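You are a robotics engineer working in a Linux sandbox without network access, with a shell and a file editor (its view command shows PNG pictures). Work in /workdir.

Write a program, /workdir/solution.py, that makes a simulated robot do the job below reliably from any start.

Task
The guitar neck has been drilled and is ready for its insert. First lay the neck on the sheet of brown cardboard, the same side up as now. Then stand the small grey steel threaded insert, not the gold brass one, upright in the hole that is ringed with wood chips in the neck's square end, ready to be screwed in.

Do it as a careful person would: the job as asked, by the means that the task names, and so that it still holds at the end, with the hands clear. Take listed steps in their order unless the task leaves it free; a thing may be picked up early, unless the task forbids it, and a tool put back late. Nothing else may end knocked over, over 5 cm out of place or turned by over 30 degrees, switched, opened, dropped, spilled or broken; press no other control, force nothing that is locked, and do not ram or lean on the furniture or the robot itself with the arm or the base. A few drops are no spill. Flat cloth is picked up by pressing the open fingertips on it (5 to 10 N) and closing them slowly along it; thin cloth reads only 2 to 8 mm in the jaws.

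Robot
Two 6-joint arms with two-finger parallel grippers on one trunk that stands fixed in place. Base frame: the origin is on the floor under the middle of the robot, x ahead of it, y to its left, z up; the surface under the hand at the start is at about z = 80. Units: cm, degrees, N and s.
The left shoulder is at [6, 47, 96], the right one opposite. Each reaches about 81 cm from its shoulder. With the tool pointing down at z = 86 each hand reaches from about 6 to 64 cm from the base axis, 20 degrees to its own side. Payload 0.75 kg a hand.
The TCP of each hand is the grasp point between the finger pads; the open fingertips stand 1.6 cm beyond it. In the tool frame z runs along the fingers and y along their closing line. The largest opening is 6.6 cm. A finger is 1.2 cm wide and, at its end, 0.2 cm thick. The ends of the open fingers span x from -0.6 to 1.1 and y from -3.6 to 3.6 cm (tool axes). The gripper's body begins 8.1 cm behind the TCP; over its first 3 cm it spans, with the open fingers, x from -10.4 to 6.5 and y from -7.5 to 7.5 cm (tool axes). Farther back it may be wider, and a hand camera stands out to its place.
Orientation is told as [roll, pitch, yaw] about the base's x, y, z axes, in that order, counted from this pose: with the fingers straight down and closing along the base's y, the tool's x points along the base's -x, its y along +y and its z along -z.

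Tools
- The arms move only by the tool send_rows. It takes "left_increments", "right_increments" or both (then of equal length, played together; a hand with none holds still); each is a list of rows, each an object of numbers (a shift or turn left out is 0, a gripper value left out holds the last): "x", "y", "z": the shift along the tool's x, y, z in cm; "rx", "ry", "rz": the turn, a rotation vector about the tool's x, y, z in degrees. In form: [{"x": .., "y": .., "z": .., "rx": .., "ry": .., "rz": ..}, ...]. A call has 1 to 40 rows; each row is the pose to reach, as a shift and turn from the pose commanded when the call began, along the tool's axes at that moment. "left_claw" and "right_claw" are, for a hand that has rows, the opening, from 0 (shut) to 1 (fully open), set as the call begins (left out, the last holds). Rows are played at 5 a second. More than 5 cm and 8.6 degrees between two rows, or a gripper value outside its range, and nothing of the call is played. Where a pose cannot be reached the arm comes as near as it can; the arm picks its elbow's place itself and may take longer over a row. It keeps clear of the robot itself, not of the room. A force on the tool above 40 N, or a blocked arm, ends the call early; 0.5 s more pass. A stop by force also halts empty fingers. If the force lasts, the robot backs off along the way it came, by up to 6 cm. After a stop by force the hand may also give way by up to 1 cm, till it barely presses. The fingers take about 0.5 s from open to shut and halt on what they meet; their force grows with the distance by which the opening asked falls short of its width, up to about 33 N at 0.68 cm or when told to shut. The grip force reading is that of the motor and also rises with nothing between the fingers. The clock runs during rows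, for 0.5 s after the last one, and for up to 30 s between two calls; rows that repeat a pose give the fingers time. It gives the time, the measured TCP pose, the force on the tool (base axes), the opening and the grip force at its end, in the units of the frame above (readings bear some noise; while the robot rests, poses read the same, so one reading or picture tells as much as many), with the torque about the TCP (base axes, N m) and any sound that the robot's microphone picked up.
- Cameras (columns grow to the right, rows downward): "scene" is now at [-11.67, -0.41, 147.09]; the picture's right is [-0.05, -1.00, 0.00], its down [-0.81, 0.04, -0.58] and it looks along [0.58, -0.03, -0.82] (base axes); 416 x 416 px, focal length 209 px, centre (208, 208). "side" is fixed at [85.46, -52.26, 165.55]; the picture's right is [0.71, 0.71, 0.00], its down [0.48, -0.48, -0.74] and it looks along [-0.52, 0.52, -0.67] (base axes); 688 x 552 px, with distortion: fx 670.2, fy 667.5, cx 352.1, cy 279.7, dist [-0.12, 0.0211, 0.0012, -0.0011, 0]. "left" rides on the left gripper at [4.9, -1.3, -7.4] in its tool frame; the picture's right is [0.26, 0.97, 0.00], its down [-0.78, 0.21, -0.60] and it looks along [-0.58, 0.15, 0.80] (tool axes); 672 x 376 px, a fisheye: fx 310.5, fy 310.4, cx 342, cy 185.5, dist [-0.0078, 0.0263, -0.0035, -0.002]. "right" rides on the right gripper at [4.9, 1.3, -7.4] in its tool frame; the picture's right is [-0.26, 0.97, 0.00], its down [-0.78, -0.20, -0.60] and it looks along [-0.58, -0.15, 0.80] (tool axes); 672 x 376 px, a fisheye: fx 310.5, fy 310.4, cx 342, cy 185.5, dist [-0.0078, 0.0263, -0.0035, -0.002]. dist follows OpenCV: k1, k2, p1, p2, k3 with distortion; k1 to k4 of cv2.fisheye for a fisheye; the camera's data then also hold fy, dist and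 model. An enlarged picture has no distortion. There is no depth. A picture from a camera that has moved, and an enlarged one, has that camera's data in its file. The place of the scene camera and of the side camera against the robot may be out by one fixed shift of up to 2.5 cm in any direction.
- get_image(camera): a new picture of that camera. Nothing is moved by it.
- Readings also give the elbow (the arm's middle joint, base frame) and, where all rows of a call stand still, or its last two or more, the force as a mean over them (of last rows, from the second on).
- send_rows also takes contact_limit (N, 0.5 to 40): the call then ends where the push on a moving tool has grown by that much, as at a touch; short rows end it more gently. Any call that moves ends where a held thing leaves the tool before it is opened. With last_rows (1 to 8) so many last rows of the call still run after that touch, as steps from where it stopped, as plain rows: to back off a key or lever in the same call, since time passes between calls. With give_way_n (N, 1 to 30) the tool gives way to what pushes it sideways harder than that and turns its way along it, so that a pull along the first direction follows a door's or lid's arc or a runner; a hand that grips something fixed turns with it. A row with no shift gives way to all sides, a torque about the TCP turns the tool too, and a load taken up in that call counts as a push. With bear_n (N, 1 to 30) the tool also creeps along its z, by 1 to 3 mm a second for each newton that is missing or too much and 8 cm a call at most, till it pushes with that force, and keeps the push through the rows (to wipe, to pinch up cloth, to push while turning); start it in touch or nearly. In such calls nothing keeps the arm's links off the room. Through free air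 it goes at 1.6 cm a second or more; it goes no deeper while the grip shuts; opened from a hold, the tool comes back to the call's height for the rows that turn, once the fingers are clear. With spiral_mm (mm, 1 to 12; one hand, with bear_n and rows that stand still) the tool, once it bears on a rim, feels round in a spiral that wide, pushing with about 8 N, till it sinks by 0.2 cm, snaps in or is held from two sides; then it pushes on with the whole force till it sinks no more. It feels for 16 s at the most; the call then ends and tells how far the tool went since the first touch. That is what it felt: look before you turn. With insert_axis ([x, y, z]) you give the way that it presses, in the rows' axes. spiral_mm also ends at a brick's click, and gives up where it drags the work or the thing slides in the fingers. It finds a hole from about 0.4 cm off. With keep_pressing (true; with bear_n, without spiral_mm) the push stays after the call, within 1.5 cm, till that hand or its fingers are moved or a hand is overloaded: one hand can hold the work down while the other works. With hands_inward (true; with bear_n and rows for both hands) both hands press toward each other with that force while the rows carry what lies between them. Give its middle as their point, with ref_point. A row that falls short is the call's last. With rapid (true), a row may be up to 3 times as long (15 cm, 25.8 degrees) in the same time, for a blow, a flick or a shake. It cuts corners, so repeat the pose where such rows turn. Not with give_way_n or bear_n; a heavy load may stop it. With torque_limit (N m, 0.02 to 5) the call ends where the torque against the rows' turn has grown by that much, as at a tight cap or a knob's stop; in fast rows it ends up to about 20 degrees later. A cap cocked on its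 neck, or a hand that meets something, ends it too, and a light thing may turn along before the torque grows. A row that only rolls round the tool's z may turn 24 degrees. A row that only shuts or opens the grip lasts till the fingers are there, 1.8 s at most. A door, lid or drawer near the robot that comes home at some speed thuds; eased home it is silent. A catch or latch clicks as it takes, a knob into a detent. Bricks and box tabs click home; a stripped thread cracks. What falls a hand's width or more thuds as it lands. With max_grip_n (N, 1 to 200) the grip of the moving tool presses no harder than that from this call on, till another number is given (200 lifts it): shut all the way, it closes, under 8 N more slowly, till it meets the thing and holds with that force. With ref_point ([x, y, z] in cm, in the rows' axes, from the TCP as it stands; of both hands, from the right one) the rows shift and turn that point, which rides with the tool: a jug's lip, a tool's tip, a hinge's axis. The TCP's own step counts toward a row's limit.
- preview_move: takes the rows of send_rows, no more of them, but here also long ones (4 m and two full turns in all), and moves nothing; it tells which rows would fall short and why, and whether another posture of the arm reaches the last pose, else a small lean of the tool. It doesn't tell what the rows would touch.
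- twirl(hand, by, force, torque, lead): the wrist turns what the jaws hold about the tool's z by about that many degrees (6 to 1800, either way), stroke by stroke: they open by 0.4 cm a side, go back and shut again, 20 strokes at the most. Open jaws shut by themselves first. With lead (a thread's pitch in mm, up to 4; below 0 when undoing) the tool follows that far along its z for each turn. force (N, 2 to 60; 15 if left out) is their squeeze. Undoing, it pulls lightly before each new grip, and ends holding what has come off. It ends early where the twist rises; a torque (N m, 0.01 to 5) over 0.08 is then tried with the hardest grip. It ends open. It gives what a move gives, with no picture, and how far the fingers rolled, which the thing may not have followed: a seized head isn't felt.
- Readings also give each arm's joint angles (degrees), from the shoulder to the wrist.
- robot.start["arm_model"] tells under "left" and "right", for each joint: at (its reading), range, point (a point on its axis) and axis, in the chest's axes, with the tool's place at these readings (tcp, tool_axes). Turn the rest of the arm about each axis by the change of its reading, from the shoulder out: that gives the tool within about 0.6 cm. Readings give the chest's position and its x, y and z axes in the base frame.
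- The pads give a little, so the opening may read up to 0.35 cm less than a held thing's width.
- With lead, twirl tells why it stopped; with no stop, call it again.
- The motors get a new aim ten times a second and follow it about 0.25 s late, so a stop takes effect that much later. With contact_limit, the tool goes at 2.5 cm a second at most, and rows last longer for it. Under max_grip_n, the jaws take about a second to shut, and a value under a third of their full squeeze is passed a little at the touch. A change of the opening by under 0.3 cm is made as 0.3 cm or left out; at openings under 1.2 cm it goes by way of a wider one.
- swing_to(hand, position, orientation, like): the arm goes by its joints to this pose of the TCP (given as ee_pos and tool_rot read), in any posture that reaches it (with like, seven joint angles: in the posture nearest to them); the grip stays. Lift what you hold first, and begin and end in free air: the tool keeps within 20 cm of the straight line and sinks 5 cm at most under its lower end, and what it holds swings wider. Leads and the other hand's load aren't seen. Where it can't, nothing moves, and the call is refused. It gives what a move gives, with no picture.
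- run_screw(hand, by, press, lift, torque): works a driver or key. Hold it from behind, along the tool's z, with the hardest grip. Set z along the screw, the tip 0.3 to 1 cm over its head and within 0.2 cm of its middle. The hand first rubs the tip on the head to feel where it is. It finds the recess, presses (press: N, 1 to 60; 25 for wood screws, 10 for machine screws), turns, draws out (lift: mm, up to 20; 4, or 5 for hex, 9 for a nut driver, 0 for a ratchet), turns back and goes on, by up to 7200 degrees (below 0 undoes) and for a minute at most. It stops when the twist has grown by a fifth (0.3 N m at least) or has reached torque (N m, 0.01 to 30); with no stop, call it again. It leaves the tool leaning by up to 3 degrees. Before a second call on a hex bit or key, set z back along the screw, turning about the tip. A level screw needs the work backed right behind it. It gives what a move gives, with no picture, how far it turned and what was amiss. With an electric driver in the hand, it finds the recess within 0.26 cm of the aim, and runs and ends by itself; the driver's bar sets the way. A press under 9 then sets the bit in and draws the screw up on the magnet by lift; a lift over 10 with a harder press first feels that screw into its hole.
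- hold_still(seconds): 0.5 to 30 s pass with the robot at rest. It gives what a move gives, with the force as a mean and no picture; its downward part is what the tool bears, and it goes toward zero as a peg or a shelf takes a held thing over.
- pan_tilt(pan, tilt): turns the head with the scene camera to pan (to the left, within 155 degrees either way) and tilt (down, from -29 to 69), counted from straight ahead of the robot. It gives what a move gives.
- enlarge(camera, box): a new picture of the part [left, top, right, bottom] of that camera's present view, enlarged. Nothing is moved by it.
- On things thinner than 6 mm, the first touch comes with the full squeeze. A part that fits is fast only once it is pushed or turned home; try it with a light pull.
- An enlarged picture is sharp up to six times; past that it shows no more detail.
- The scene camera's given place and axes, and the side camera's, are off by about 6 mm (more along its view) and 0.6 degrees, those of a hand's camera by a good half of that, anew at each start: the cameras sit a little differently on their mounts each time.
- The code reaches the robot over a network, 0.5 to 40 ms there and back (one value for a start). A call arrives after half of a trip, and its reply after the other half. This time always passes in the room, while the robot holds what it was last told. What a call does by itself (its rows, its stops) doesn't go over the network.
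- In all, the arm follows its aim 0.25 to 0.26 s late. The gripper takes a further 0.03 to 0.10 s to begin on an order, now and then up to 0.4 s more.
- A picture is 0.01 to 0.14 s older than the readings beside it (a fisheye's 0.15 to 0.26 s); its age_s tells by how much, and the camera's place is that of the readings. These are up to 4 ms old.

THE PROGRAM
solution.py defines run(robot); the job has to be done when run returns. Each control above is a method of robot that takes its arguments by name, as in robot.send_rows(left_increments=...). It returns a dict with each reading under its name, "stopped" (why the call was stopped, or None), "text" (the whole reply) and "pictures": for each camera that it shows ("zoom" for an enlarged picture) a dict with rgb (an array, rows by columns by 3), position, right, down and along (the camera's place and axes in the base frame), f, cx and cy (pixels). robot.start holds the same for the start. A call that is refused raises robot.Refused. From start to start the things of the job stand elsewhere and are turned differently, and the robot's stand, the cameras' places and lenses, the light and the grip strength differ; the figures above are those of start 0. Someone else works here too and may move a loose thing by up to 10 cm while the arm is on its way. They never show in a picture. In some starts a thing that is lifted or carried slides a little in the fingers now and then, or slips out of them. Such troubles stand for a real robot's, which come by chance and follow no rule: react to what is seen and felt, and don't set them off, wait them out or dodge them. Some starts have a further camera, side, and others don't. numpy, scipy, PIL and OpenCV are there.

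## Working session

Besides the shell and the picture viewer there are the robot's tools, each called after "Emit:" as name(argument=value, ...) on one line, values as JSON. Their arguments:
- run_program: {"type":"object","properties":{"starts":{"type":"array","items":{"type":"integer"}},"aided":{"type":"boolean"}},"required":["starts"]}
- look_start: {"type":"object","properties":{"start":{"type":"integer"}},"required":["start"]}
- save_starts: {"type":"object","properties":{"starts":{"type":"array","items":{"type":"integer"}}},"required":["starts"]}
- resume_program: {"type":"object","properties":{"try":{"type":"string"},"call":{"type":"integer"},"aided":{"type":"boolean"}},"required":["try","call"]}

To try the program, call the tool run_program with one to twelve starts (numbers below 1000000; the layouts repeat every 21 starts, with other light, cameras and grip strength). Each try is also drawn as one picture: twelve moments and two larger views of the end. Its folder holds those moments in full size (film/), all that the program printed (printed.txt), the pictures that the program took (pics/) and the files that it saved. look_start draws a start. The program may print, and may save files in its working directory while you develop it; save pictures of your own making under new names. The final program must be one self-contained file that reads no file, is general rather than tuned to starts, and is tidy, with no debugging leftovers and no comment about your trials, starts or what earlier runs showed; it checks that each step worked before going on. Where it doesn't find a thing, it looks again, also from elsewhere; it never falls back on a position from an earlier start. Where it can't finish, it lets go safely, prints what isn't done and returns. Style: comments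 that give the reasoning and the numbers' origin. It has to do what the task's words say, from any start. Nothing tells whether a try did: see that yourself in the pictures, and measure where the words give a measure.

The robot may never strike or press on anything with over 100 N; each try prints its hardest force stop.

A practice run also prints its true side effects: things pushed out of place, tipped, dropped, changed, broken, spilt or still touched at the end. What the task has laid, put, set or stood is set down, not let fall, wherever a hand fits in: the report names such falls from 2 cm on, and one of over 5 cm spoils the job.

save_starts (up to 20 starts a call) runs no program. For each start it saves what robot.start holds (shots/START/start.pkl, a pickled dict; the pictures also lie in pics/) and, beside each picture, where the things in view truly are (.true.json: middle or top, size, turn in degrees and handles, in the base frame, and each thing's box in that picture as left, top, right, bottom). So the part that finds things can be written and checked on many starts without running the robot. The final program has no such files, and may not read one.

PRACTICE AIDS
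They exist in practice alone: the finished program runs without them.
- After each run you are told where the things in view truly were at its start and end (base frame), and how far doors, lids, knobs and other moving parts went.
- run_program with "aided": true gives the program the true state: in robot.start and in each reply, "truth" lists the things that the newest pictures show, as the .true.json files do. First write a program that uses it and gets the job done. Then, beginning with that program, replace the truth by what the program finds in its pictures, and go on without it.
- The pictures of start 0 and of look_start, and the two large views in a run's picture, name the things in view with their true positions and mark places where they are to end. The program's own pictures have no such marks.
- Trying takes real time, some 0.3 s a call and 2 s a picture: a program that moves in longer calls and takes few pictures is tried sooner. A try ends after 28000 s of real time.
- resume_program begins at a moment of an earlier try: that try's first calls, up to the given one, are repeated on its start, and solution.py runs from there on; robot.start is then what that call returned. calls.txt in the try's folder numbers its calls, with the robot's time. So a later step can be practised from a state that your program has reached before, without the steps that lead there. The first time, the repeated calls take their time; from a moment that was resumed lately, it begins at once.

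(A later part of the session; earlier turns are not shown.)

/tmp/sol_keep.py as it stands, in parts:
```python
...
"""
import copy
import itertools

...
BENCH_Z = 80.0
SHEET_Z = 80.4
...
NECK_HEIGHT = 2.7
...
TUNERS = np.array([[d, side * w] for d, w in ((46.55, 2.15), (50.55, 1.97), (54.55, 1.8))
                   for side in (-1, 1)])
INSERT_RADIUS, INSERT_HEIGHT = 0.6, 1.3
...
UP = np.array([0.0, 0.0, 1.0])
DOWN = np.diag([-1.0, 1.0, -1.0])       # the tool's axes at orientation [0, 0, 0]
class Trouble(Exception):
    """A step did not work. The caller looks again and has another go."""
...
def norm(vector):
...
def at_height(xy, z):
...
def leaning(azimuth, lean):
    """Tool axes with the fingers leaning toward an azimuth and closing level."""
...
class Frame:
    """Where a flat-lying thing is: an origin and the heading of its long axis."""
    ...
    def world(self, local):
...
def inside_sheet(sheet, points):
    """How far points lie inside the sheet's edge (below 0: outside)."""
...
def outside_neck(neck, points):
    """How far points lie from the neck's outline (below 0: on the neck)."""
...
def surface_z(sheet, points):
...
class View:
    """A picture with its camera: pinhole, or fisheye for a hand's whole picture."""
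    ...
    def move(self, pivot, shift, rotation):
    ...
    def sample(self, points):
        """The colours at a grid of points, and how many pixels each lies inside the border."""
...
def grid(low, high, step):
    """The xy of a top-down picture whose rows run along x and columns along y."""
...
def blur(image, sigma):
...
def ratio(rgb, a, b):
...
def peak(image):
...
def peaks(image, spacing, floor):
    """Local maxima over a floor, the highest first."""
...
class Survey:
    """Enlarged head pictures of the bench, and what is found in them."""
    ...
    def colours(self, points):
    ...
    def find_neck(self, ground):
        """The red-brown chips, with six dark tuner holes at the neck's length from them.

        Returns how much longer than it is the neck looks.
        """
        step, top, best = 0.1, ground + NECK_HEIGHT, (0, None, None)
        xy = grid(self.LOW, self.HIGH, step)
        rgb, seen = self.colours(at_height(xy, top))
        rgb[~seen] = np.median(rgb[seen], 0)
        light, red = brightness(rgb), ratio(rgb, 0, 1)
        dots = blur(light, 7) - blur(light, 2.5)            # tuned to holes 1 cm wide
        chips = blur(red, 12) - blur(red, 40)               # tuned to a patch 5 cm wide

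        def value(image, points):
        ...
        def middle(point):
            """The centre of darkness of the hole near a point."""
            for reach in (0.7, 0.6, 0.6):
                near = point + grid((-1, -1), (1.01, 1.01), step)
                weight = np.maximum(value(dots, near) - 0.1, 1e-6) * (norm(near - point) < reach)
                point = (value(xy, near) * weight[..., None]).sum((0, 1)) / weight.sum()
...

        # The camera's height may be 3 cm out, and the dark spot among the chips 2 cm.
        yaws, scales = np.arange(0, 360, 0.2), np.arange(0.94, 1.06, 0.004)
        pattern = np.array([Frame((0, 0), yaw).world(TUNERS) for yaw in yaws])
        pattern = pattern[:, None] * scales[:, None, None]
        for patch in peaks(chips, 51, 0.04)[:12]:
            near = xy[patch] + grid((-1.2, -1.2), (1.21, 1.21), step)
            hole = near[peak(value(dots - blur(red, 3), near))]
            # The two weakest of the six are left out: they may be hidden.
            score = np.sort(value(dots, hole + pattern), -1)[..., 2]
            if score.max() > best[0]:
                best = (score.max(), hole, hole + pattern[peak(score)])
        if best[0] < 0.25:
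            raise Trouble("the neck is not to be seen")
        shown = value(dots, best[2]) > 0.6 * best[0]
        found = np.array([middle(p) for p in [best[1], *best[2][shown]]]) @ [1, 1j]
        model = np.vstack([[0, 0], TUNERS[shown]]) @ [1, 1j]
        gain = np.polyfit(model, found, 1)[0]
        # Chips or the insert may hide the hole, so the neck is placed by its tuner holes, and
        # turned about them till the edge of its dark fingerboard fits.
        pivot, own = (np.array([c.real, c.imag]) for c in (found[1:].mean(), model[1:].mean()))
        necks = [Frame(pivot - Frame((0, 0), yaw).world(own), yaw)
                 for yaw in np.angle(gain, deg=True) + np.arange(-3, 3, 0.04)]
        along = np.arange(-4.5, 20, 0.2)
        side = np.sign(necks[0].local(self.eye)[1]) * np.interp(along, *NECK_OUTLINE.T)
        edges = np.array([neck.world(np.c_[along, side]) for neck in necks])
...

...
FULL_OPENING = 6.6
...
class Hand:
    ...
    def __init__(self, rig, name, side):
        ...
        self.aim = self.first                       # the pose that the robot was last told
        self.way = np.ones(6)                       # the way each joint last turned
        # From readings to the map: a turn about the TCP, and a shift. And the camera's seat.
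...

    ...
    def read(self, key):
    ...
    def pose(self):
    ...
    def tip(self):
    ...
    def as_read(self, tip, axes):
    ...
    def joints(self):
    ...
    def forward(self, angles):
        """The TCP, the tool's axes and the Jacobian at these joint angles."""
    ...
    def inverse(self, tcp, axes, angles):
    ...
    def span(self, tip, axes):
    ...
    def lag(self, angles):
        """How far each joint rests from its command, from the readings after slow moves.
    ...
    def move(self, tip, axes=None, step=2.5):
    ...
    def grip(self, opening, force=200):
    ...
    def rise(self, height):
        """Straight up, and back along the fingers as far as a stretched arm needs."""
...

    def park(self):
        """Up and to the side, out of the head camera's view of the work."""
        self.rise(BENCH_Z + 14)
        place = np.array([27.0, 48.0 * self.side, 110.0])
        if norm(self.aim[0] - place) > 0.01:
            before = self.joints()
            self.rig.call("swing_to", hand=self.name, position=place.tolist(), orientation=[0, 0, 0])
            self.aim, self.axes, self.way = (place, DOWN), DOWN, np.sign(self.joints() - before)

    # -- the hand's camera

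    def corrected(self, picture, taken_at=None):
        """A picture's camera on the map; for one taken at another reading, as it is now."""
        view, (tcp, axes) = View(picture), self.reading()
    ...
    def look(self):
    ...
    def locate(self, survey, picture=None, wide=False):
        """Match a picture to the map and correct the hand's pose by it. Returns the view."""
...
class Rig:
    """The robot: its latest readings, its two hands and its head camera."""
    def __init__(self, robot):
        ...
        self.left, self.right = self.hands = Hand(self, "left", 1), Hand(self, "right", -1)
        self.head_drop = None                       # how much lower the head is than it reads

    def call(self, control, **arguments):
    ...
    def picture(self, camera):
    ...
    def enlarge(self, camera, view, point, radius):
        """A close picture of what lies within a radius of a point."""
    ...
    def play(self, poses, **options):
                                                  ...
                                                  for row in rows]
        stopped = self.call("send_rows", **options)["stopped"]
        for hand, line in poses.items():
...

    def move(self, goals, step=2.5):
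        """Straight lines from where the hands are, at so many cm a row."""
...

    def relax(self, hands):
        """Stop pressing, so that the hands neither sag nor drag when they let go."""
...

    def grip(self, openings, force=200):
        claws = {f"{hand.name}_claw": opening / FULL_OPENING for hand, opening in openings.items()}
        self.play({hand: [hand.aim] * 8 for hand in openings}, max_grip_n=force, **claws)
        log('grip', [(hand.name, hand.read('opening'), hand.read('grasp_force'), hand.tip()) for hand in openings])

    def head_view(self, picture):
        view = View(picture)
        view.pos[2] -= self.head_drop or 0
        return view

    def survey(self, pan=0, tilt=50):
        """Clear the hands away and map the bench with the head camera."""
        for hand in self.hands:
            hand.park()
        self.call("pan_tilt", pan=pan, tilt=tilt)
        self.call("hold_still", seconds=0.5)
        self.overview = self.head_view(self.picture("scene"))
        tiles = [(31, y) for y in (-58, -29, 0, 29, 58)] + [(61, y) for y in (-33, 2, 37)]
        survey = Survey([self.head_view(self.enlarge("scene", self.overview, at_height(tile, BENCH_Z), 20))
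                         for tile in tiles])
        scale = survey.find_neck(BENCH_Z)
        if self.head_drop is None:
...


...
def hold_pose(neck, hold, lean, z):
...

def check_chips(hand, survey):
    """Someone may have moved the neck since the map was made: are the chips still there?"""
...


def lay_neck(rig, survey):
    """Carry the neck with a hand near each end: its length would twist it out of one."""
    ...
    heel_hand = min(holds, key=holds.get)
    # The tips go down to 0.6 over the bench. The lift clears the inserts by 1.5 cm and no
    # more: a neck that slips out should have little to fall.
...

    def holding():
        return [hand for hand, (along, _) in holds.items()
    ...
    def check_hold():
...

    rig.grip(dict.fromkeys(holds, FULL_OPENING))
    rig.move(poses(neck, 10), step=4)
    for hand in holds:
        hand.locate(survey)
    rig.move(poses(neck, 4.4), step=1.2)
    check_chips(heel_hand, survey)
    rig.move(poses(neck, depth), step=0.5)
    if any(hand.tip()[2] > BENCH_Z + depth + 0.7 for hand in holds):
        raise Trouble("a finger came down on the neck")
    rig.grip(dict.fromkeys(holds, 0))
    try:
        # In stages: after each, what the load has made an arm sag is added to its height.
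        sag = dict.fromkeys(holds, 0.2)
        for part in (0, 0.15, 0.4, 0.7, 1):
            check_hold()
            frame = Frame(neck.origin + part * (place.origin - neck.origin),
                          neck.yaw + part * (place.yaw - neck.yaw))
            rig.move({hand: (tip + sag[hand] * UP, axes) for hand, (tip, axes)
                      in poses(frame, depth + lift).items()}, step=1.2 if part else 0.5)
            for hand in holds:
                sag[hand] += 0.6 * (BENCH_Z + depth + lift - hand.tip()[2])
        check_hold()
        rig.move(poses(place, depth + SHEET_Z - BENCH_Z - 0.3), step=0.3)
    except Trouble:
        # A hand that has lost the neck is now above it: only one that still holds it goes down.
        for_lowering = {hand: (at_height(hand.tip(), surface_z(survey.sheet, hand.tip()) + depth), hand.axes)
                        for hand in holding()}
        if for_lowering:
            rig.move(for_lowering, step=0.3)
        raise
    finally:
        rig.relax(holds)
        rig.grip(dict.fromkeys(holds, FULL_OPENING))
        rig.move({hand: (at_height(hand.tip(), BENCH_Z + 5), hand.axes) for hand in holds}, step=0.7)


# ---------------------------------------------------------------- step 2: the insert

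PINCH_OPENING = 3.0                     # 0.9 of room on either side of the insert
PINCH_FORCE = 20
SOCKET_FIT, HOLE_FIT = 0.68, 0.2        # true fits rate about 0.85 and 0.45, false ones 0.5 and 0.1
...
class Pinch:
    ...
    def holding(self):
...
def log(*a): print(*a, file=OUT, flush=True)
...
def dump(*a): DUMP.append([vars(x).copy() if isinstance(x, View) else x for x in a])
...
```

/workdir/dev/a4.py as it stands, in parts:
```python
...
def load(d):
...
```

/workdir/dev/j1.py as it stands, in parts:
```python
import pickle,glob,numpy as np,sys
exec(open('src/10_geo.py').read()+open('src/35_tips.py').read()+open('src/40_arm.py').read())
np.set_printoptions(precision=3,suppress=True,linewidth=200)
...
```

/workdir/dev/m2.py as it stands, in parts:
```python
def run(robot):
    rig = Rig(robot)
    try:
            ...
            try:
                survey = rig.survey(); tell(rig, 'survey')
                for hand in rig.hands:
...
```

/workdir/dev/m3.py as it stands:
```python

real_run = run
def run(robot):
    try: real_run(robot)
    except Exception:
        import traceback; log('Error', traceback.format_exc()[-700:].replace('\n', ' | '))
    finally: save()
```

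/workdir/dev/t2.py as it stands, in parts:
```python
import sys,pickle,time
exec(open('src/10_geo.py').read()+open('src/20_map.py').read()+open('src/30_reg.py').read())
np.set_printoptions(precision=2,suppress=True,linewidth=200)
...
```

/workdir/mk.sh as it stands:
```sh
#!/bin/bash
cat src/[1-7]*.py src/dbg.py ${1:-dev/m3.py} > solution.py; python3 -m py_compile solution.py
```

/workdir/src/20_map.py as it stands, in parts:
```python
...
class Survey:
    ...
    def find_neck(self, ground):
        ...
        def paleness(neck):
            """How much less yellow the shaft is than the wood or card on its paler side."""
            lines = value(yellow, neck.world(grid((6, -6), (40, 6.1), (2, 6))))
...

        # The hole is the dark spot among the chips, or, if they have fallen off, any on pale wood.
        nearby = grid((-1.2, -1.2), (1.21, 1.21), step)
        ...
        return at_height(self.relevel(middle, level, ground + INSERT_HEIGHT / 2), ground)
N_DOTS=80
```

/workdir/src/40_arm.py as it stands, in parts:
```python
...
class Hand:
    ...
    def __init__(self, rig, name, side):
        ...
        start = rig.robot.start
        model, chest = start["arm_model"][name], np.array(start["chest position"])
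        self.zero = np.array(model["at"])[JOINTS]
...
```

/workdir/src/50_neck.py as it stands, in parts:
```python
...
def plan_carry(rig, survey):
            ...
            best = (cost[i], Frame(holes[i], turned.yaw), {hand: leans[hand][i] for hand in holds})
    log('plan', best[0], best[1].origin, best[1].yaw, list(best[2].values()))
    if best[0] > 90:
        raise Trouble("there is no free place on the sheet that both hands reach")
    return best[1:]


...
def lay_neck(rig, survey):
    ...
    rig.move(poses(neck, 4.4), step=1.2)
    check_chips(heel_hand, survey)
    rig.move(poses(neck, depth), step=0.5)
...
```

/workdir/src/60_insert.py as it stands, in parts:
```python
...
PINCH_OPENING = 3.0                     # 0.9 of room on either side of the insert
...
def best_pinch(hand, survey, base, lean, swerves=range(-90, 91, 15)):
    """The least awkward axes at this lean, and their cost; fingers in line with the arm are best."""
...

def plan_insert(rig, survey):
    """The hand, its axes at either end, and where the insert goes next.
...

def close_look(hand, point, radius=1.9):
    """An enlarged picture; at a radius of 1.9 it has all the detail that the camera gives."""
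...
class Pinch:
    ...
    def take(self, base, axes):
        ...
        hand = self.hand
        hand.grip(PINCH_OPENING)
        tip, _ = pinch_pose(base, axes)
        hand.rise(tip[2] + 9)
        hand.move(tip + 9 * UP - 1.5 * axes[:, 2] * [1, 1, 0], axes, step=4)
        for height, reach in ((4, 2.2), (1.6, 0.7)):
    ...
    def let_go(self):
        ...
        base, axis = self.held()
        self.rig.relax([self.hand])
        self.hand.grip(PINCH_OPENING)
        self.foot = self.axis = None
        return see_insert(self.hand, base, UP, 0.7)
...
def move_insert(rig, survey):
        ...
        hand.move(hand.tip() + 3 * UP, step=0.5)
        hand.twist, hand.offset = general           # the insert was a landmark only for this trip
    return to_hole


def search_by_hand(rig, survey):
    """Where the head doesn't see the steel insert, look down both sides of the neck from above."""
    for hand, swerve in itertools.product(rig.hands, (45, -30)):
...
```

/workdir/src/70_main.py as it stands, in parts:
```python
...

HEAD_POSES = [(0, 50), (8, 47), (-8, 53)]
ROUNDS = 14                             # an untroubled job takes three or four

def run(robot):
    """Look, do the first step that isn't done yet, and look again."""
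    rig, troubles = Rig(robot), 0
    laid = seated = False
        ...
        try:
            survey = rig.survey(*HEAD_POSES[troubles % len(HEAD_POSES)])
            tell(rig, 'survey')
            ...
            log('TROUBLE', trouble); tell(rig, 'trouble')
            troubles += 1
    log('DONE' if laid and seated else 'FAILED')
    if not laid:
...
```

View /workdir/v/m.png

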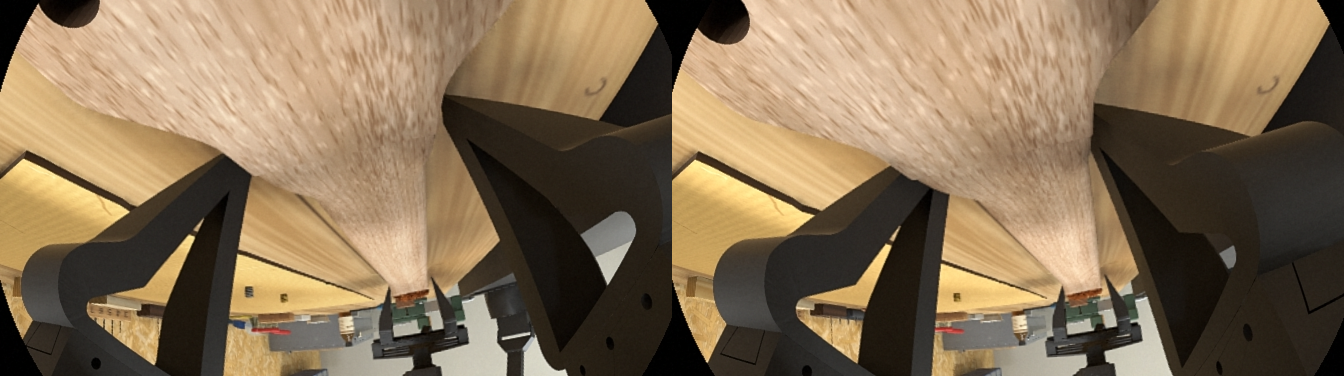

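```bash
cd /workdir; python3 - <<'EOF'
def sub(s, a, b):
    assert s.count(a) == 1, a
    return s.replace(a, b)

# ---- neck finder
p='src/20_map.py'; s=open(p).read()
s=s.replace('N_DOTS=80\n','')
a=s.index('        # The hole is the dark spot among the chips, or'); b=s.index('        found = np.array([middle(p)')
s=s[:a]+'''        # The camera's height may be 3 cm out, and the dark spot among the chips 2 cm.
        yaws, scales = np.arange(0, 360, 0.2), np.arange(0.94, 1.06, 0.004)
        pattern = np.array([Frame((0, 0), yaw).world(TUNERS) for yaw in yaws])
        pattern, tuners = pattern[:, None] * scales[:, None, None], dots * (chips < 0.04)

        def fit(hole):
            """Tuner holes rate about 0.9 and grain 0.3; two of the six may be hidden."""
            score = np.sort(value(tuners, hole + pattern), -1)[..., 2]
            at = peak(score)
            return score[at] * (paleness(Frame(hole, yaws[at[0]])) > 0.05), hole, hole + pattern[at]

        # The hole is the dark spot among the chips or, where they have fallen off, a bare one.
        nearby = grid((-1.2, -1.2), (1.21, 1.21), step)
        ringed = [xy[patch] + nearby[peak(value(hollow, xy[patch] + nearby))]
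                  for patch in peaks(chips, 51, 0.04)[:12]]
        bare = [xy[spot] for spot in peaks(dots * (blur(red, 15) > 0.05), 15, 0.2)[:100]]
        for holes in (ringed, bare):
            score, hole, six = max(map(fit, holes), key=lambda found: found[0], default=(0, None, None))
            if score > 0.55:
                break
        else:
            raise Trouble("the neck is not to be seen")
        shown = value(dots, six) > 0.6 * score
'''+s[b:]
s=sub(s,"[best[1], *best[2][shown]]","[hole, *six[shown]]")
s=sub(s,"step, top, best = 0.1, ground + NECK_HEIGHT, (0, None, None)","step, top = 0.1, ground + NECK_HEIGHT")
s=sub(s,'"""How much less yellow the shaft is than the wood or card on its paler side."""','"""How much less yellow the shaft is than the ground beside it: 0.1 to 0.3 if true."""')
open(p,'w').write(s)

# ---- arms
p='src/40_arm.py'; s=open(p).read()
s=sub(s,'''        self.way = np.ones(6) ''','''        self.shut = False                           # whether the fingers may be holding something
        self.way = np.ones(6) ''')
a=s.index('    def park(self):'); b=s.index("    # -- the hand's camera")
s=s[:a]+'''    def park(self):
        """Up and to the side, out of the head camera's view of the work, and never with a load."""
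        if self.shut:
            self.rig.release({self: FULL_OPENING})
        self.rise(BENCH_Z + 14)
        place = np.array([27.0, 48.0 * self.side, 110.0])
        if norm(self.aim[0] - place) > 0.01:
            before = self.joints()
            reply = self.rig.call("swing_to", hand=self.name, position=place.tolist(), orientation=[0, 0, 0])
            self.aim, self.axes, self.way = (place, DOWN), DOWN, np.sign(self.joints() - before)
            self.rig.check(reply, [self])

'''+s[b:]
a=s.index('        stopped = self.call("send_rows"'); b=s.index('    def move(self, goals')
s=s[:a]+'''        reply = self.call("send_rows", **options)
        for hand, line in poses.items():
            hand.aim = line[-1]
        self.check(reply, poses)

    def check(self, reply, hands):
        if reply["stopped"]:
            log('STOP', reply["stopped"], [(h.name, h.tip(), h.read('opening')) for h in hands])
            for hand in hands:
                # After a stop the motors only bear the arm's weight, where it has got to.
                hand.way, angles = np.zeros(6), hand.joints()
                hand.aim, hand.axes = hand.forward(angles - hand.lag(angles))[:2], hand.pose()[1]
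            raise Trouble(f"a move was cut short: {reply['stopped']}")

'''+s[b:]
a=s.index('    def grip(self, openings, force=200):'); b=s.index('    def head_view')
s=s[:a]+'''    def grip(self, openings, force=200):
        claws = {f"{hand.name}_claw": opening / FULL_OPENING for hand, opening in openings.items()}
        for hand, opening in openings.items():
            hand.shut |= opening == 0
        self.play({hand: [hand.aim] * 8 for hand in openings}, max_grip_n=force, **claws)
        for hand, opening in openings.items():
            hand.shut = opening == 0
        log('grip', [(hand.name, hand.read('opening'), hand.read('grasp_force'), hand.tip()) for hand in openings])

    def release(self, openings):
        """Open for certain: a stop would leave the fingers halfway."""
        with contextlib.suppress(Trouble):
            self.relax(openings)
        for _ in range(3):
            with contextlib.suppress(Trouble):
                return self.grip(openings)
        raise Trouble("the fingers would not open")

'''+s[b:]
a=s.index('    def survey(self, pan=0, tilt=50):'); b=s.index('        scale = survey.find_neck(BENCH_Z)')
s=s[:a]+'''    def survey(self):
        """Clear the hands away and map the bench, turning the head till it sees the work."""
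        for hand in self.hands:
            hand.park()
        for _ in self.gazes[1:]:
            with contextlib.suppress(Trouble):
                return self.map_bench(*self.gazes[0])
            self.look_elsewhere()
        return self.map_bench(*self.gazes[0])

    def look_elsewhere(self):
        self.gazes.append(self.gazes.pop(0))

    def map_bench(self, pan, tilt):
        self.call("pan_tilt", pan=pan, tilt=tilt)
        self.call("hold_still", seconds=0.5)
        whole = self.head_view(self.picture("scene"))
        # Tiles 40 cm across have all the detail that the camera gives. A turned head sees one more.
        tiles = [(31, y) for y in (-58, -29, 0, 29, 58)] + [(61, y) for y in (-33, 2, 37)]
        tiles += [(26, 72 * np.sign(pan))] if pan else []
        survey = Survey([self.head_view(self.enlarge("scene", whole, at_height(tile, BENCH_Z), 20))
                         for tile in tiles])
'''+s[b:]
s=sub(s,'''        self.head_drop = None ''','''        self.gazes = [(0, 50), (12, 48), (-12, 52)]  # the head's pan and tilt, in the order to try
        self.head_drop = None ''')
open(p,'w').write(s)

p='src/10_geo.py'; s=open(p).read()
s=sub(s,"import copy\n","import contextlib\nimport copy\n")
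open(p,'w').write(s)

# ---- neck
p='src/50_neck.py'; s=open(p).read()
a=s.index("    # The tips go down to 0.6 over the bench."); b=s.index("    def holding():")
s=s[:a]+'''    # The 1 cm wide tips grip low, where the sides are steep: their lower corner is 0.5 over the
    # bench. The lift clears the inserts by 1.5 and no more, so a slip has little to fall.
    low = {hand: 0.5 + 0.5 * np.sin(np.radians(leans[hand])) for hand in holds}
    lift = SHEET_Z - BENCH_Z + INSERT_HEIGHT + 1.5

    def poses(frame, height):
        return {hand: hold_pose(frame, hold, leans[hand], BENCH_Z + low[hand] + height)
                for hand, hold in holds.items()}

'''+s[b:]
a=s.index("    rig.grip(dict.fromkeys(holds, FULL_OPENING))\n    rig.move(poses(neck, 10)")
s=s[:a]+'''    rig.grip(dict.fromkeys(holds, FULL_OPENING))
    rig.move(poses(neck, 9.4), step=4)
    for hand in holds:
        hand.locate(survey)
    rig.move(poses(neck, 3.8), step=1.2)
    check_heel(heel_hand, survey)
    rig.move(poses(neck, 0), step=0.5)
    if any(hand.tip()[2] > BENCH_Z + low[hand] + 0.7 for hand in holds):
        raise Trouble("a finger came down on the neck")
    # Going down, the joints' friction reads as 5 to 10 N. More is a fingertip on the bench.
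    grounded = [hand for hand in holds if hand.read("wrist_force")[2] > 12]
    if grounded:
        for hand in grounded:
            hand.offset[2] -= 0.3
        rig.move(poses(neck, 0))
    try:
        rig.grip(dict.fromkeys(holds, 0))
        # Mostly sideways first and then ahead, since tools stand beside the sheet. After each
        # stage, what the load has made an arm sag is added to its height.
        sag = dict.fromkeys(holds, 0.2)
        for ahead, aside in ((0, 0), (0.05, 0.2), (0.12, 0.55), (0.25, 0.87), (0.6, 1), (1, 1)):
            check_hold()
            frame = Frame(neck.origin + (ahead, aside) * (place.origin - neck.origin),
                          neck.yaw + ahead * (place.yaw - neck.yaw))
            goals = poses(frame, lift)
            rig.move({hand: (tip + sag[hand] * UP, axes) for hand, (tip, axes) in goals.items()},
                     step=1.2 if ahead else 0.5)
            for hand in holds:
                sag[hand] += 0.6 * (goals[hand][0] - hand.tip())[2]
        check_hold()
        rig.move(poses(place, SHEET_Z - BENCH_Z - 0.3), step=0.3)
    except Trouble:
        # A hand that has lost the neck is now above it: only one that still holds it goes down.
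        landings = {hand: (at_height(hand.tip(), surface_z(survey.sheet, hand.tip()) + low[hand]), hand.axes)
                    for hand in holding()}
        if landings:
            rig.move(landings, step=0.3)
        raise
    finally:
        rig.release(dict.fromkeys(holds, FULL_OPENING))
        rig.move({hand: (at_height(hand.tip(), BENCH_Z + 5), hand.axes) for hand in holds}, step=0.7)
'''
a=s.index("def check_chips("); b=s.index("def lay_neck(")
s=s[:a]+'''def check_heel(hand, survey):
    """Someone may have moved the neck since the map was made: is its heel still there?"""
    step, pad = 0.15, 20
    points = at_height(survey.neck.origin + grid((-7, -7), (7, 7), step), BENCH_Z + NECK_HEIGHT)
    (mapped, _), (seen, inset) = survey.colours(points), hand.corrected(hand.look()).sample(points)
    log('heel'); dump('heel', mapped, seen, inset)


'''+s[b:]
open(p,'w').write(s)
EOF
sed -n '/^def check_chips/,/^def lay_neck/p' /tmp/sol_keep.py
```

```text
def check_chips(hand, survey):
    """Someone may have moved the neck since the map was made: are the chips still there?"""
    step = 0.15
    points = at_height(survey.neck.origin + grid((-6, -6), (6, 6), step), BENCH_Z + NECK_HEIGHT)
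    places = []
    for rgb, _ in (survey.colours(points), hand.corrected(hand.look()).sample(points)):
        red = ratio(rgb, 0, 1)
        red = blur(np.clip(red - np.median(red), 0, 0.4), 1.5 / step)
        places.append(points[peak(red)] if red.max() > 0.06 else np.full(3, np.inf))
        log('chips', places[-1], red.max())
    if not np.isfinite(places).all() or norm(places[0] - places[1]) > 1.2:
        raise Trouble("the neck is no longer where it was seen")


def lay_neck(rig, survey):
```

```bash
cd /workdir; python3 - <<'EOF'
def sub(s, a, b):
    assert s.count(a) == 1, a
    return s.replace(a, b)
p='src/50_neck.py'; s=open(p).read()
a=s.index("def check_heel("); b=s.index("def lay_neck(")
s=s[:a]+'''def check_chips(hand, survey):
    """Someone may have moved the neck since the map was made: are the chips still there?"""
    step = 0.15
    points = at_height(survey.neck.origin + grid((-6, -6), (6, 6), step), BENCH_Z + NECK_HEIGHT)

    def chips(rgb):
        red = ratio(rgb, 0, 1)
        return blur(np.clip(red - np.median(red), 0, 0.4), 1.5 / step)

    mapped, seen = chips(survey.colours(points)[0]), chips(hand.corrected(hand.look()).sample(points)[0])
    log('chips', points[peak(mapped)], mapped.max(), points[peak(seen)], seen.max())
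    # A whole heap rates over 0.2. Without one, only the fingers can tell that the neck is there.
    if mapped.max() > 0.12 and (seen.max() < 0.06 or norm(points[peak(seen)] - points[peak(mapped)]) > 1.2):
        raise Trouble("the neck is no longer where it was seen")


'''+s[b:]
s=sub(s,"check_heel(heel_hand","check_chips(heel_hand")
s=sub(s,"""    log('plan', best[0], best[1].origin, best[1].yaw, list(best[2].values()))
    if best[0] > 90:
        raise Trouble("there is no free place on the sheet that both hands reach")
""","""    if best[0] > 90:
        raise Trouble("there is no free place on the sheet that both hands reach")
    log('plan', best[0], best[1].origin, best[1].yaw, list(best[2].values()))
""")
open(p,'w').write(s)

p='src/60_insert.py'; s=open(p).read()
a=s.index("def plan_insert("); b=s.index("def close_look(")
s=s[:a]+'''def staging_spots(survey):
    """Level places for the insert: on the sheet, or on the free bench in front of it."""
    sheet = survey.sheet
    spots = (sheet.origin + grid((-26, -33), (15, 33.1), 1.5)).reshape(-1, 2)
    spots = spots[(np.abs(inside_sheet(sheet, spots)) > 1.8) & (outside_neck(survey.neck, spots) > 3)]
    return at_height(spots, surface_z(sheet, spots))


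def plan_insert(rig, survey):
    """The hand, its axes at either end, and where the insert goes next.

    The insert stays upright only if the hand leans alike at both ends, and from more than
    about 30 degrees the chips hide the hole. One that needs more is first fetched nearer.
    """
    steel, hole = survey.steel, at_height(survey.neck.origin, SHEET_Z + NECK_HEIGHT)
    setter = min(rig.hands, key=lambda hand: norm(hole - hand.shoulder))

    def route(hand, lean, targets, extras):
        first, cost = best_pinch(hand, survey, steel, lean)
        ends = [best_pinch(hand, survey, target, lean, [0]) for target in targets]
        i = np.argmin([more + extra for (_, more), extra in zip(ends, extras)])
        return cost + ends[i][1] + extras[i], hand, first, ends[i][0], targets[i]

    best = min((route(setter, lean, [hole], [0.06 * abs(lean - 18)]) for lean in range(12, 31, 2)),
               key=lambda r: r[0])
    log('direct', best[0], np.degrees(np.arccos(-best[2][2, 2])))
    if best[0] > 3.5:
        routes, spots = [best] if best[0] < 10 else [], staging_spots(survey)
        onward = np.array([min(best_pinch(setter, survey, spot, lean, [0])[1] + 0.1 * (lean - 20)
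                               for lean in (20, 28)) for spot in spots])
        onward += 0.08 * norm(spots - steel) + 0.04 * norm(spots - hole) + 2 * (spots[:, 2] < SHEET_Z)
        for hand in rig.hands:
            lean = min(range(12, 57, 2), key=lambda lean: best_pinch(hand, survey, steel, lean)[1] + 0.12 * lean)
            routes.append(route(hand, lean, spots, onward + 0.03 * lean))
        best = min(routes, key=lambda r: r[0])
        log('staged', best[0], best[1].name, np.degrees(np.arccos(-best[2][2, 2])), best[4])
    if best[0] > 40:
        raise Trouble("no hand can reach the steel insert")
    return best[1:]


'''+s[b:]
s=sub(s,'''        self.rig.relax([self.hand])
        self.hand.grip(PINCH_OPENING)
        self.foot''','''        self.rig.release({self.hand: PINCH_OPENING})
        self.foot''')
s=sub(s,'''        hand.grip(PINCH_OPENING)
        hand.move(hand.tip() + 3 * UP, step=0.5)
        hand.twist, hand.offset = general           # the insert was a landmark only for this trip
''','''        hand.twist, hand.offset = general           # the insert was a landmark only for this trip
        if hand.shut:
            rig.release({hand: PINCH_OPENING})
        tip, axes = hand.pose()
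        hand.move(tip + 3 * UP, axes, step=0.5)
''')
open(p,'w').write(s)

p='src/70_main.py'; s=open(p).read()
s=sub(s,"HEAD_POSES = [(0, 50), (8, 47), (-8, 53)]\n","")
s=sub(s,"rig, troubles = Rig(robot), 0","rig = Rig(robot)")
s=sub(s,"rig.survey(*HEAD_POSES[troubles % len(HEAD_POSES)])","rig.survey()")
s=sub(s,"            troubles += 1\n","            rig.look_elsewhere()\n")
open(p,'w').write(s)
EOF
./mk.sh; cat > dev/t15.py <<'EOF'
import sys,glob,pickle,numpy as np,time
src=''.join(open(f).read() for f in sorted(glob.glob('src/[1-7]*.py')))
def log(*a): print(*a)
exec(src); np.set_printoptions(precision=2,suppress=True)
class R: start=pickle.load(open(sorted(glob.glob('shots/*/start.pkl'))[0],'rb'))
rig=Rig(R); h=rig.left
print(R.start['arm_model']['left']['range'])
for p in ((24,47,84),(20,47,84),(24,33,84)):
  for az in (90,-90):
    ax=leaning(az,10); print(p,az,h.span(np.array(p),ax).round(1),h.inverse(*h.as_read(np.array(p,float),ax),h.joints()))
S=Survey.__new__(Survey); S.neck=Frame((47.31,-14.79),80.74); S.sheet=Frame((59.49,6.38),88.5); S.steel=np.array([69.03,14.71,80.4]); S.brass=np.array([68.83,4.72,80.4])
t=time.time(); r=plan_insert(rig,S); print(time.time()-t); S.steel=r[-1]; plan_insert(rig,S)
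EOF
python3 dev/t15.py
```

```text
[[-175.0, 175.0], [-104.0, 70.0], [0.0, 0.0], [2.0, 178.0], [-175.0, 175.0], [-105.0, 126.0], [-175.0, 175.0]]
(24, 47, 84) 90 20.6 [ 10.59 -17.04 151.52 -13.19  48.13 109.58]
(24, 47, 84) -90 20.6 [ -10.58  -17.06  151.53   13.19   48.14 -109.68]
(20, 47, 84) 90 17.2 [ 13.51 -26.05 158.26 -12.53  50.81 111.65]
(20, 47, 84) -90 17.2 [ -13.51  -26.07  158.28   12.52   50.82 -111.74]
(24, 33, 84) 90 26.7 [ 43.98  -4.56 138.9   -8.97  52.94 139.79]
(24, 33, 84) -90 22.9 [ 30.61 -11.89 146.78  13.17  40.76 -69.11]
direct 373.4858357073683 29.999999999999964
staged 5.087962892615579 left 50.00000000000001 [43.99  1.88 80.4 ]
0.25058531761169434
direct 0.32783812793018563 22.000000000000014
```

```bash
cd /workdir; sed -i 's/(np.abs(inside_sheet(sheet, spots)) > 1.8)/(np.abs(inside_sheet(sheet, spots)) > 2)/' src/60_insert.py; ./mk.sh
```

```text
(no output)
```

Emit:
run_program(starts=[102,104,107,111], aided=true)

```text
start 102: the program ran to its end; ended at 253 s after 208 calls; force stops 0; side effects: none; picture: runs/034_start102/film.png
truly, at the start (base frame, cm): guitar neck middle [32.8, 24.7, 81.3], turned 83.0 degrees; cardboard sheet middle [61.4, 6.2, 80.2], turned -91.0 degrees; steel threaded insert middle [70.6, 15.0, 81.0], turned -91.0 degrees; neck heel hole top [29.7, -1.5, 80.9], turned 83.0 degrees; brass threaded insert middle [70.4, 5.0, 81.0], turned -91.0 degrees; black neck bolt middle [35.0, 65.0, 83.6], turned -90.0 degrees
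truly, at the end (base frame, cm): guitar neck middle [53.5, 11.5, 81.7], turned 81.0 degrees; cardboard sheet middle [62.1, 6.6, 80.2], turned -91.0 degrees; steel threaded insert middle [49.5, -14.5, 83.7], turned -116.0 degrees; neck heel hole top [49.5, -14.5, 81.3], turned 81.0 degrees; black neck bolt middle [35.0, 65.0, 83.6], turned -90.0 degrees; mahogany trial block middle [35.0, 65.0, 81.4], turned -90.0 degrees; plywood board middle [62.6, -55.1, 97.8], turned -90.0 degrees; grip mat middle [63.5, -56.5, 97.2], its own corners [[50.2, -36.0, 97.2], [50.2, -76.1, 97.2], [71.0, -77.4, 97.2], [80.0, -36.0, 97.2]], 100% lying open; drill chuck middle [65.0, -55.0, 118.1], turned to 0.0 degrees (shut 0.0, open 360.0); long hex key middle [48.3, 70.0, 81.0], turned -90.0 degrees; drill press table middle [64.5, -55.6, 95.4], slid to 0.0 (shut 0.0, open 4.0); quill lock lever middle [63.9, -47.5, 128.0], turned to 70.0 degrees (shut 0.0, open 70.0); vise jaw middle [20.8, 83.0, 85.8], slid to 8.0 (shut 0.0, open 9.0); drill quill middle [65.0, -55.0, 128.9], slid to 0.0 (shut 0.0, open 6.0); left bench drawer middle [42.2, 45.0, 67.8], slid to 0.0 (shut 0.0, open 34.0)
truly, parts that move: vise jaw slides from 0 (shut) to 90 (open) mm: 80 at the start, 80 to 80 on the way, 80 at the end; drill chuck turns from 0 (shut) to 360 (open) degrees: 0 at the start, 0 to 0 on the way, 0 at the end; drill press table slides from 0 (shut) to 40 (open) mm: 0 at the start, 0 to 0 on the way, 0 at the end; quill lock lever turns from 0 (shut) to 70 (open) degrees: 70 at the start, 70 to 70 on the way, 70 at the end; drill quill slides from 0 (shut) to 60 (open) mm: 0 at the start, 0 to 0 on the way, 0 at the end; sixth tuner post turns from -720 (shut) to 720 (open) degrees: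 -0 at the start, -0 to -0 on the way, -0 at the end; left bench drawer slides from 0 (shut) to 340 (open) mm: 0 at the start, 0 to 0 on the way, 0 at the end; right bench drawer slides from 0 (shut) to 340 (open) mm: 0 at the start, 0 to 0 on the way, 0 at the end
Looking again: the steel insert is not where it was expected.

start 104: the program ran to its end; ended at 186 s after 146 calls; force stops 0; side effects: none; picture: runs/034_start104/film.png
truly, at the start (base frame, cm): guitar neck middle [31.5, -18.4, 81.3], turned -90.0 degrees; cardboard sheet middle [59.0, 3.5, 80.2], turned 91.0 degrees; steel threaded insert middle [50.2, -5.7, 81.0], turned 91.0 degrees; neck heel hole top [31.5, 8.0, 80.9], turned -90.0 degrees; brass threaded insert middle [50.0, 4.3, 81.0], turned 91.0 degrees; right bench drawer middle [42.2, -13.0, 67.8], slid to 0.0 (shut 0.0, open 34.0)
truly, at the end (base frame, cm): guitar neck middle [56.1, 0.2, 81.7], turned -93.0 degrees; cardboard sheet middle [59.1, 3.5, 80.2], turned 91.0 degrees; steel threaded insert middle [57.4, 26.5, 83.7], turned 126.0 degrees; neck heel hole top [57.4, 26.5, 81.3], turned -93.0 degrees; black neck bolt middle [35.0, 65.0, 83.6], turned -90.0 degrees; mahogany trial block middle [35.0, 65.0, 81.4], turned -90.0 degrees; plywood board middle [62.6, -55.1, 97.8], turned -90.0 degrees; drill press switch middle [56.7, -54.3, 133.2], turned to -25.0 degrees (shut -25.0, open 25.0); long hex key middle [48.3, 70.0, 81.0], turned -90.0 degrees; grip mat middle [63.5, -56.5, 97.2], its own corners [[50.2, -36.0, 97.2], [50.2, -76.1, 97.2], [71.0, -77.3, 97.2], [80.0, -36.0, 97.2]], 100% lying open; drill chuck middle [65.0, -55.0, 118.1], turned to 0.0 degrees (shut 0.0, open 360.0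); drill press table middle [64.5, -55.6, 95.4], slid to 0.0 (shut 0.0, open 4.0); quill lock lever middle [63.9, -47.4, 128.0], turned to 70.0 degrees (shut 0.0, open 70.0); vise jaw middle [20.8, 83.0, 85.8], slid to 8.0 (shut 0.0, open 9.0); drill quill middle [65.0, -55.0, 128.9], slid to 0.0 (shut 0.0, open 6.0); left bench drawer middle [42.2, 45.0, 67.8], slid to 0.0 (shut 0.0, open 34.0)
truly, parts that move: right bench drawer slides from 0 (shut) to 340 (open) mm: 0 at the start, 0 to 0 on the way, 0 at the end; vise jaw slides from 0 (shut) to 90 (open) mm: 80 at the start, 80 to 80 on the way, 80 at the end; left bench drawer slides from 0 (shut) to 340 (open) mm: 0 at the start, 0 to 0 on the way, 0 at the end; drill press switch turns from -25 (shut) to 25 (open) degrees: -25 at the start, -25 to -25 on the way, -25 at the end; drill chuck turns from 0 (shut) to 360 (open) degrees: 0 at the start, 0 to 0 on the way, 0 at the end; drill press table slides from 0 (shut) to 40 (open) mm: 0 at the start, 0 to 0 on the way, 0 at the end; quill lock lever turns from 0 (shut) to 70 (open) degrees: 70 at the start, 70 to 70 on the way, 70 at the end; drill quill slides from 0 (shut) to 60 (open) mm: 0 at the start, 0 to 0 on the way, 0 at the end

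start 107: the program ran to its end; ended at 222 s after 506 calls; force stops 0; side effects: none; picture: runs/034_start107/film.png
truly, at the start (base frame, cm): guitar neck middle [23.9, 39.6, 81.3], turned 89.0 degrees; cardboard sheet middle [55.6, 5.2, 80.2], turned 92.0 degrees; steel threaded insert middle [46.9, -4.1, 81.0], turned 92.0 degrees; neck heel hole top [23.7, 13.3, 80.9], turned 89.0 degrees; brass threaded insert middle [46.6, 5.9, 81.0], turned 92.0 degrees; black neck bolt middle [35.0, 65.0, 83.6], turned -90.0 degrees; mahogany trial block middle [35.0, 65.0, 81.4], turned -90.0 degrees; long hex key middle [48.3, 70.0, 81.0], turned -90.0 degrees
truly, at the end (base frame, cm): guitar neck middle [23.9, 39.6, 81.3], turned 89.0 degrees; cardboard sheet middle [55.6, 5.2, 80.2], turned 92.0 degrees; steel threaded insert middle [46.9, -4.1, 81.0], turned 92.0 degrees; neck heel hole top [23.7, 13.3, 80.9], turned 89.0 degrees; black neck bolt middle [35.0, 65.0, 83.6], turned -90.0 degrees; mahogany trial block middle [35.0, 65.0, 81.4], turned -90.0 degrees; plywood board middle [62.6, -55.1, 97.8], turned -90.0 degrees; drill press switch middle [56.6, -54.3, 133.2], turned to -25.0 degrees (shut -25.0, open 25.0); grip mat middle [63.5, -56.5, 97.2], its own corners [[50.2, -36.0, 97.2], [50.2, -76.1, 97.2], [71.0, -77.4, 97.2], [80.0, -36.0, 97.2]], 100% lying open; drill chuck middle [65.0, -55.0, 118.1], turned to 0.0 degrees (shut 0.0, open 360.0); long hex key middle [48.3, 70.0, 81.0], turned -90.0 degrees; drill press table middle [64.5, -55.6, 95.4], slid to 0.0 (shut 0.0, open 4.0); quill lock lever middle [63.9, -47.5, 128.0], turned to 70.0 degrees (shut 0.0, open 70.0); vise jaw middle [20.8, 83.0, 85.8], slid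 to 8.0 (shut 0.0, open 9.0); drill quill middle [65.0, -55.0, 128.9], slid to 0.0 (shut 0.0, open 6.0)
truly, parts that move: vise jaw slides from 0 (shut) to 90 (open) mm: 80 at the start, 80 to 80 on the way, 80 at the end; drill chuck turns from 0 (shut) to 360 (open) degrees: 0 at the start, 0 to 0 on the way, 0 at the end; drill press table slides from 0 (shut) to 40 (open) mm: 0 at the start, 0 to 0 on the way, 0 at the end; quill lock lever turns from 0 (shut) to 70 (open) degrees: 70 at the start, 70 to 70 on the way, 70 at the end; drill quill slides from 0 (shut) to 60 (open) mm: 0 at the start, 0 to 0 on the way, 0 at the end; drill press switch turns from -25 (shut) to 25 (open) degrees: -25 at the start, -25 to -25 on the way, -25 at the end
Looking again: the neck is not to be seen.
Looking again: the neck is not to be seen.
Looking again: the neck is not to be seen.
Looking again: the neck is not to be seen.
Looking again: the neck is not to be seen.
Looking again: the neck is not to be seen.
Looking again: the neck is not to be seen.
Looking again: the neck is not to be seen.
Looking again: the neck is not to be seen.
Looking again: the neck is not to be seen.
Looking again: the neck is not to be seen.
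Looking again: the neck is not to be seen.
Looking again: the neck is not to be seen.
Looking again: the neck is not to be seen.
Not done: the neck does not lie on the cardboard.
Not done: the steel insert does not stand in the hole.

start 111: the program ran to its end; ended at 243 s after 184 calls; force stops 0; side effects: none; picture: runs/034_start111/film.png
truly, at the start (base frame, cm): guitar neck middle [31.3, -27.1, 81.3], turned -84.0 degrees; cardboard sheet middle [59.8, 6.2, 80.2], turned 94.0 degrees; steel threaded insert middle [51.5, -3.5, 81.0], turned 94.0 degrees; neck heel hole top [28.7, -0.9, 80.9], turned -84.0 degrees; brass threaded insert middle [50.8, 6.5, 81.0], turned 94.0 degrees; right bench drawer middle [42.2, -13.0, 67.8], slid to 0.0 (shut 0.0, open 34.0); plywood board middle [62.6, -55.1, 97.8], turned -90.0 degrees; grip mat middle [63.5, -56.5, 97.2], its own corners [[50.2, -36.0, 97.2], [50.2, -76.1, 97.2], [71.0, -77.4, 97.2], [80.0, -36.0, 97.2]], 100% lying open; quill lock lever middle [63.9, -47.5, 128.0], turned to 70.0 degrees (shut 0.0, open 70.0)
truly, at the end (base frame, cm): guitar neck middle [57.7, 4.1, 81.7], turned -93.0 degrees; cardboard sheet middle [59.8, 6.2, 80.2], turned 94.0 degrees; steel threaded insert middle [59.2, 30.4, 83.7], turned 131.0 degrees; neck heel hole top [59.2, 30.4, 81.3], turned -93.0 degrees; black neck bolt middle [35.0, 65.0, 83.6], turned -90.0 degrees; mahogany trial block middle [35.0, 65.0, 81.4], turned -90.0 degrees; plywood board middle [62.6, -55.1, 97.8], turned -90.0 degrees; long hex key middle [48.3, 70.0, 81.0], turned -90.0 degrees; grip mat middle [63.5, -56.5, 97.2], its own corners [[50.2, -36.0, 97.2], [50.2, -76.1, 97.2], [71.0, -77.4, 97.2],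 [80.0, -36.0, 97.2]], 100% lying open; drill chuck middle [65.0, -55.0, 118.1], turned to 0.0 degrees (shut 0.0, open 360.0); drill press table middle [64.5, -55.6, 95.4], slid to 0.0 (shut 0.0, open 4.0); quill lock lever middle [63.9, -47.5, 128.0], turned to 70.0 degrees (shut 0.0, open 70.0); vise jaw middle [20.8, 83.0, 85.8], slid to 8.0 (shut 0.0, open 9.0); drill quill middle [65.0, -55.0, 128.9], slid to 0.0 (shut 0.0, open 6.0); left bench drawer middle [42.2, 45.0, 67.8], slid to 0.0 (shut 0.0, open 34.0)
truly, parts that move: right bench drawer slides from 0 (shut) to 340 (open) mm: 0 at the start, 0 to 0 on the way, 0 at the end; quill lock lever turns from 0 (shut) to 70 (open) degrees: 70 at the start, 70 to 70 on the way, 70 at the end; vise jaw slides from 0 (shut) to 90 (open) mm: 80 at the start, 80 to 80 on the way, 80 at the end; left bench drawer slides from 0 (shut) to 340 (open) mm: 0 at the start, 0 to 0 on the way, 0 at the end; drill chuck turns from 0 (shut) to 360 (open) degrees: 0 at the start, 0 to 0 on the way, 0 at the end; drill press table slides from 0 (shut) to 40 (open) mm: 0 at the start, 0 to 0 on the way, 0 at the end; drill quill slides from 0 (shut) to 60 (open) mm: 0 at the start, 0 to 0 on the way, 0 at the end
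Looking again: a move was cut short: stopped in row 7 (right hand): the held thing left the tool; the commanded pose is now the measured one.
```

```bash
cd /workdir; cat > dev/t14.py <<'EOF'
import sys
sys.path.insert(0,'dev')
from t5 import *
def groups(r):
    G=[]
    for l in pickle.load(open(r+'/log.pkl','rb')):
        if l['tag']=='scene': G.append([])
        if l['tag']=='scene_zoom': G[-1].append(l['pic'])
    return G
if __name__=='__main__':
    ims=[]
    for Z in groups('runs/034_start107')[:2]:
        S=Survey([View(p) for p in Z])
        rgb,_=S.colours(at_height(grid((10,0),(42,82),0.1),82.7)); ims.append(rgb[::-1,::-1,::-1].astype(np.uint8)); print(S.eye,len(Z))
    cv2.imwrite('v/m.png',np.vstack(ims))
EOF
python3 dev/t14.py; grep -E 'TRUTH (survey|taken|open|trouble)|staged|direct|TROUBLE' runs/034_start102/log.txt | cut -c1-200
```

```text
[-11.03   0.01 147.83] 8
[-10.98   2.07 148.17] 9
TRUTH survey [('guitar', [32.8, 24.7, 81.3], 83.0, 0), ('steel', [70.6, 15.0, 81.0], -91.0, 0), ('neck', [29.7, -1.5, 80.9], 83.0, None)]
TRUTH survey [('guitar', [53.1, 11.3, 81.7], 81.0, 0), ('steel', [70.6, 15.0, 81.0], -91.0, 0), ('neck', [49.1, -14.7, 81.3], 81.0, None)]
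direct 404.2484143231706 29.999999999999993
staged 7.118501263474591 left 54.0 [39.49  0.38 80.  ]
TROUBLE in hand the steel insert is not where it was expected 1.11
TRUTH trouble [('guitar', [53.1, 11.3, 81.7], 81.0, 0), ('steel', [70.6, 15.0, 81.1], -91.0, 0), ('neck', [49.1, -14.7, 81.3], 81.0, None), ('brass', [70.4, 5.0, 81.0], -91.0, 0), ('neck', [92.8, 27.0
TROUBLE the steel insert is not where it was expected
TRUTH trouble [('guitar', [53.1, 11.3, 81.7], 81.0, 0), ('steel', [70.7, 14.9, 81.0], -92.0, 0), ('neck', [49.1, -14.7, 81.3], 81.0, None), ('brass', [70.4, 5.0, 81.0], -91.0, 0), ('neck', [92.8, 27.0
TRUTH survey [('guitar', [53.1, 11.3, 81.7], 81.0, 0), ('steel', [70.7, 14.9, 81.0], -92.0, 0), ('neck', [49.1, -14.7, 81.3], 81.0, None)]
direct 400.375122793733 30.000000000000004
staged 6.382496070669238 left 53.99999999999999 [43.79 -1.12 80.4 ]
TRUTH taken [('guitar', [53.1, 11.3, 81.7], 81.0, 0), ('steel', [70.7, 14.9, 81.1], -93.0, 1), ('neck', [49.1, -14.7, 81.3], 81.0, None), ('brass', [70.4, 5.0, 81.0], -91.0, 0), ('neck', [92.8, 27.0, 
TRUTH survey [('guitar', [53.5, 11.6, 81.7], 81.0, 0), ('steel', [42.9, 1.6, 80.6], -118.0, 0), ('neck', [49.5, -14.5, 81.3], 81.0, None)]
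direct 0.14832270897682873 20.00000000000001
TRUTH taken [('guitar', [53.5, 11.6, 81.7], 81.0, 0), ('steel', [42.9, 1.6, 80.7], -117.0, 0), ('neck', [49.5, -14.5, 81.3], 81.0, None), ('brass', [71.0, 5.3, 81.0], -91.0, 0)]
TRUTH open [('guitar', [53.5, 11.6, 81.7], 81.0, 0), ('steel', [49.5, -14.5, 83.7], -116.0, 0), ('neck', [49.6, -14.5, 81.3], 81.0, None), ('brass', [71.0, 5.3, 81.0], -91.0, 0)]
TRUTH open [('guitar', [53.5, 11.5, 81.7], 81.0, 0), ('steel', [49.5, -14.5, 83.7], -116.0, 0), ('neck', [49.5, -14.5, 81.3], 81.0, None), ('brass', [71.0, 5.3, 81.0], -91.0, 0)]
TRUTH survey [('guitar', [53.5, 11.5, 81.7], 81.0, 0), ('steel', [49.5, -14.5, 83.7], -116.0, 0), ('neck', [49.5, -14.5, 81.3], 81.0, None)]
```

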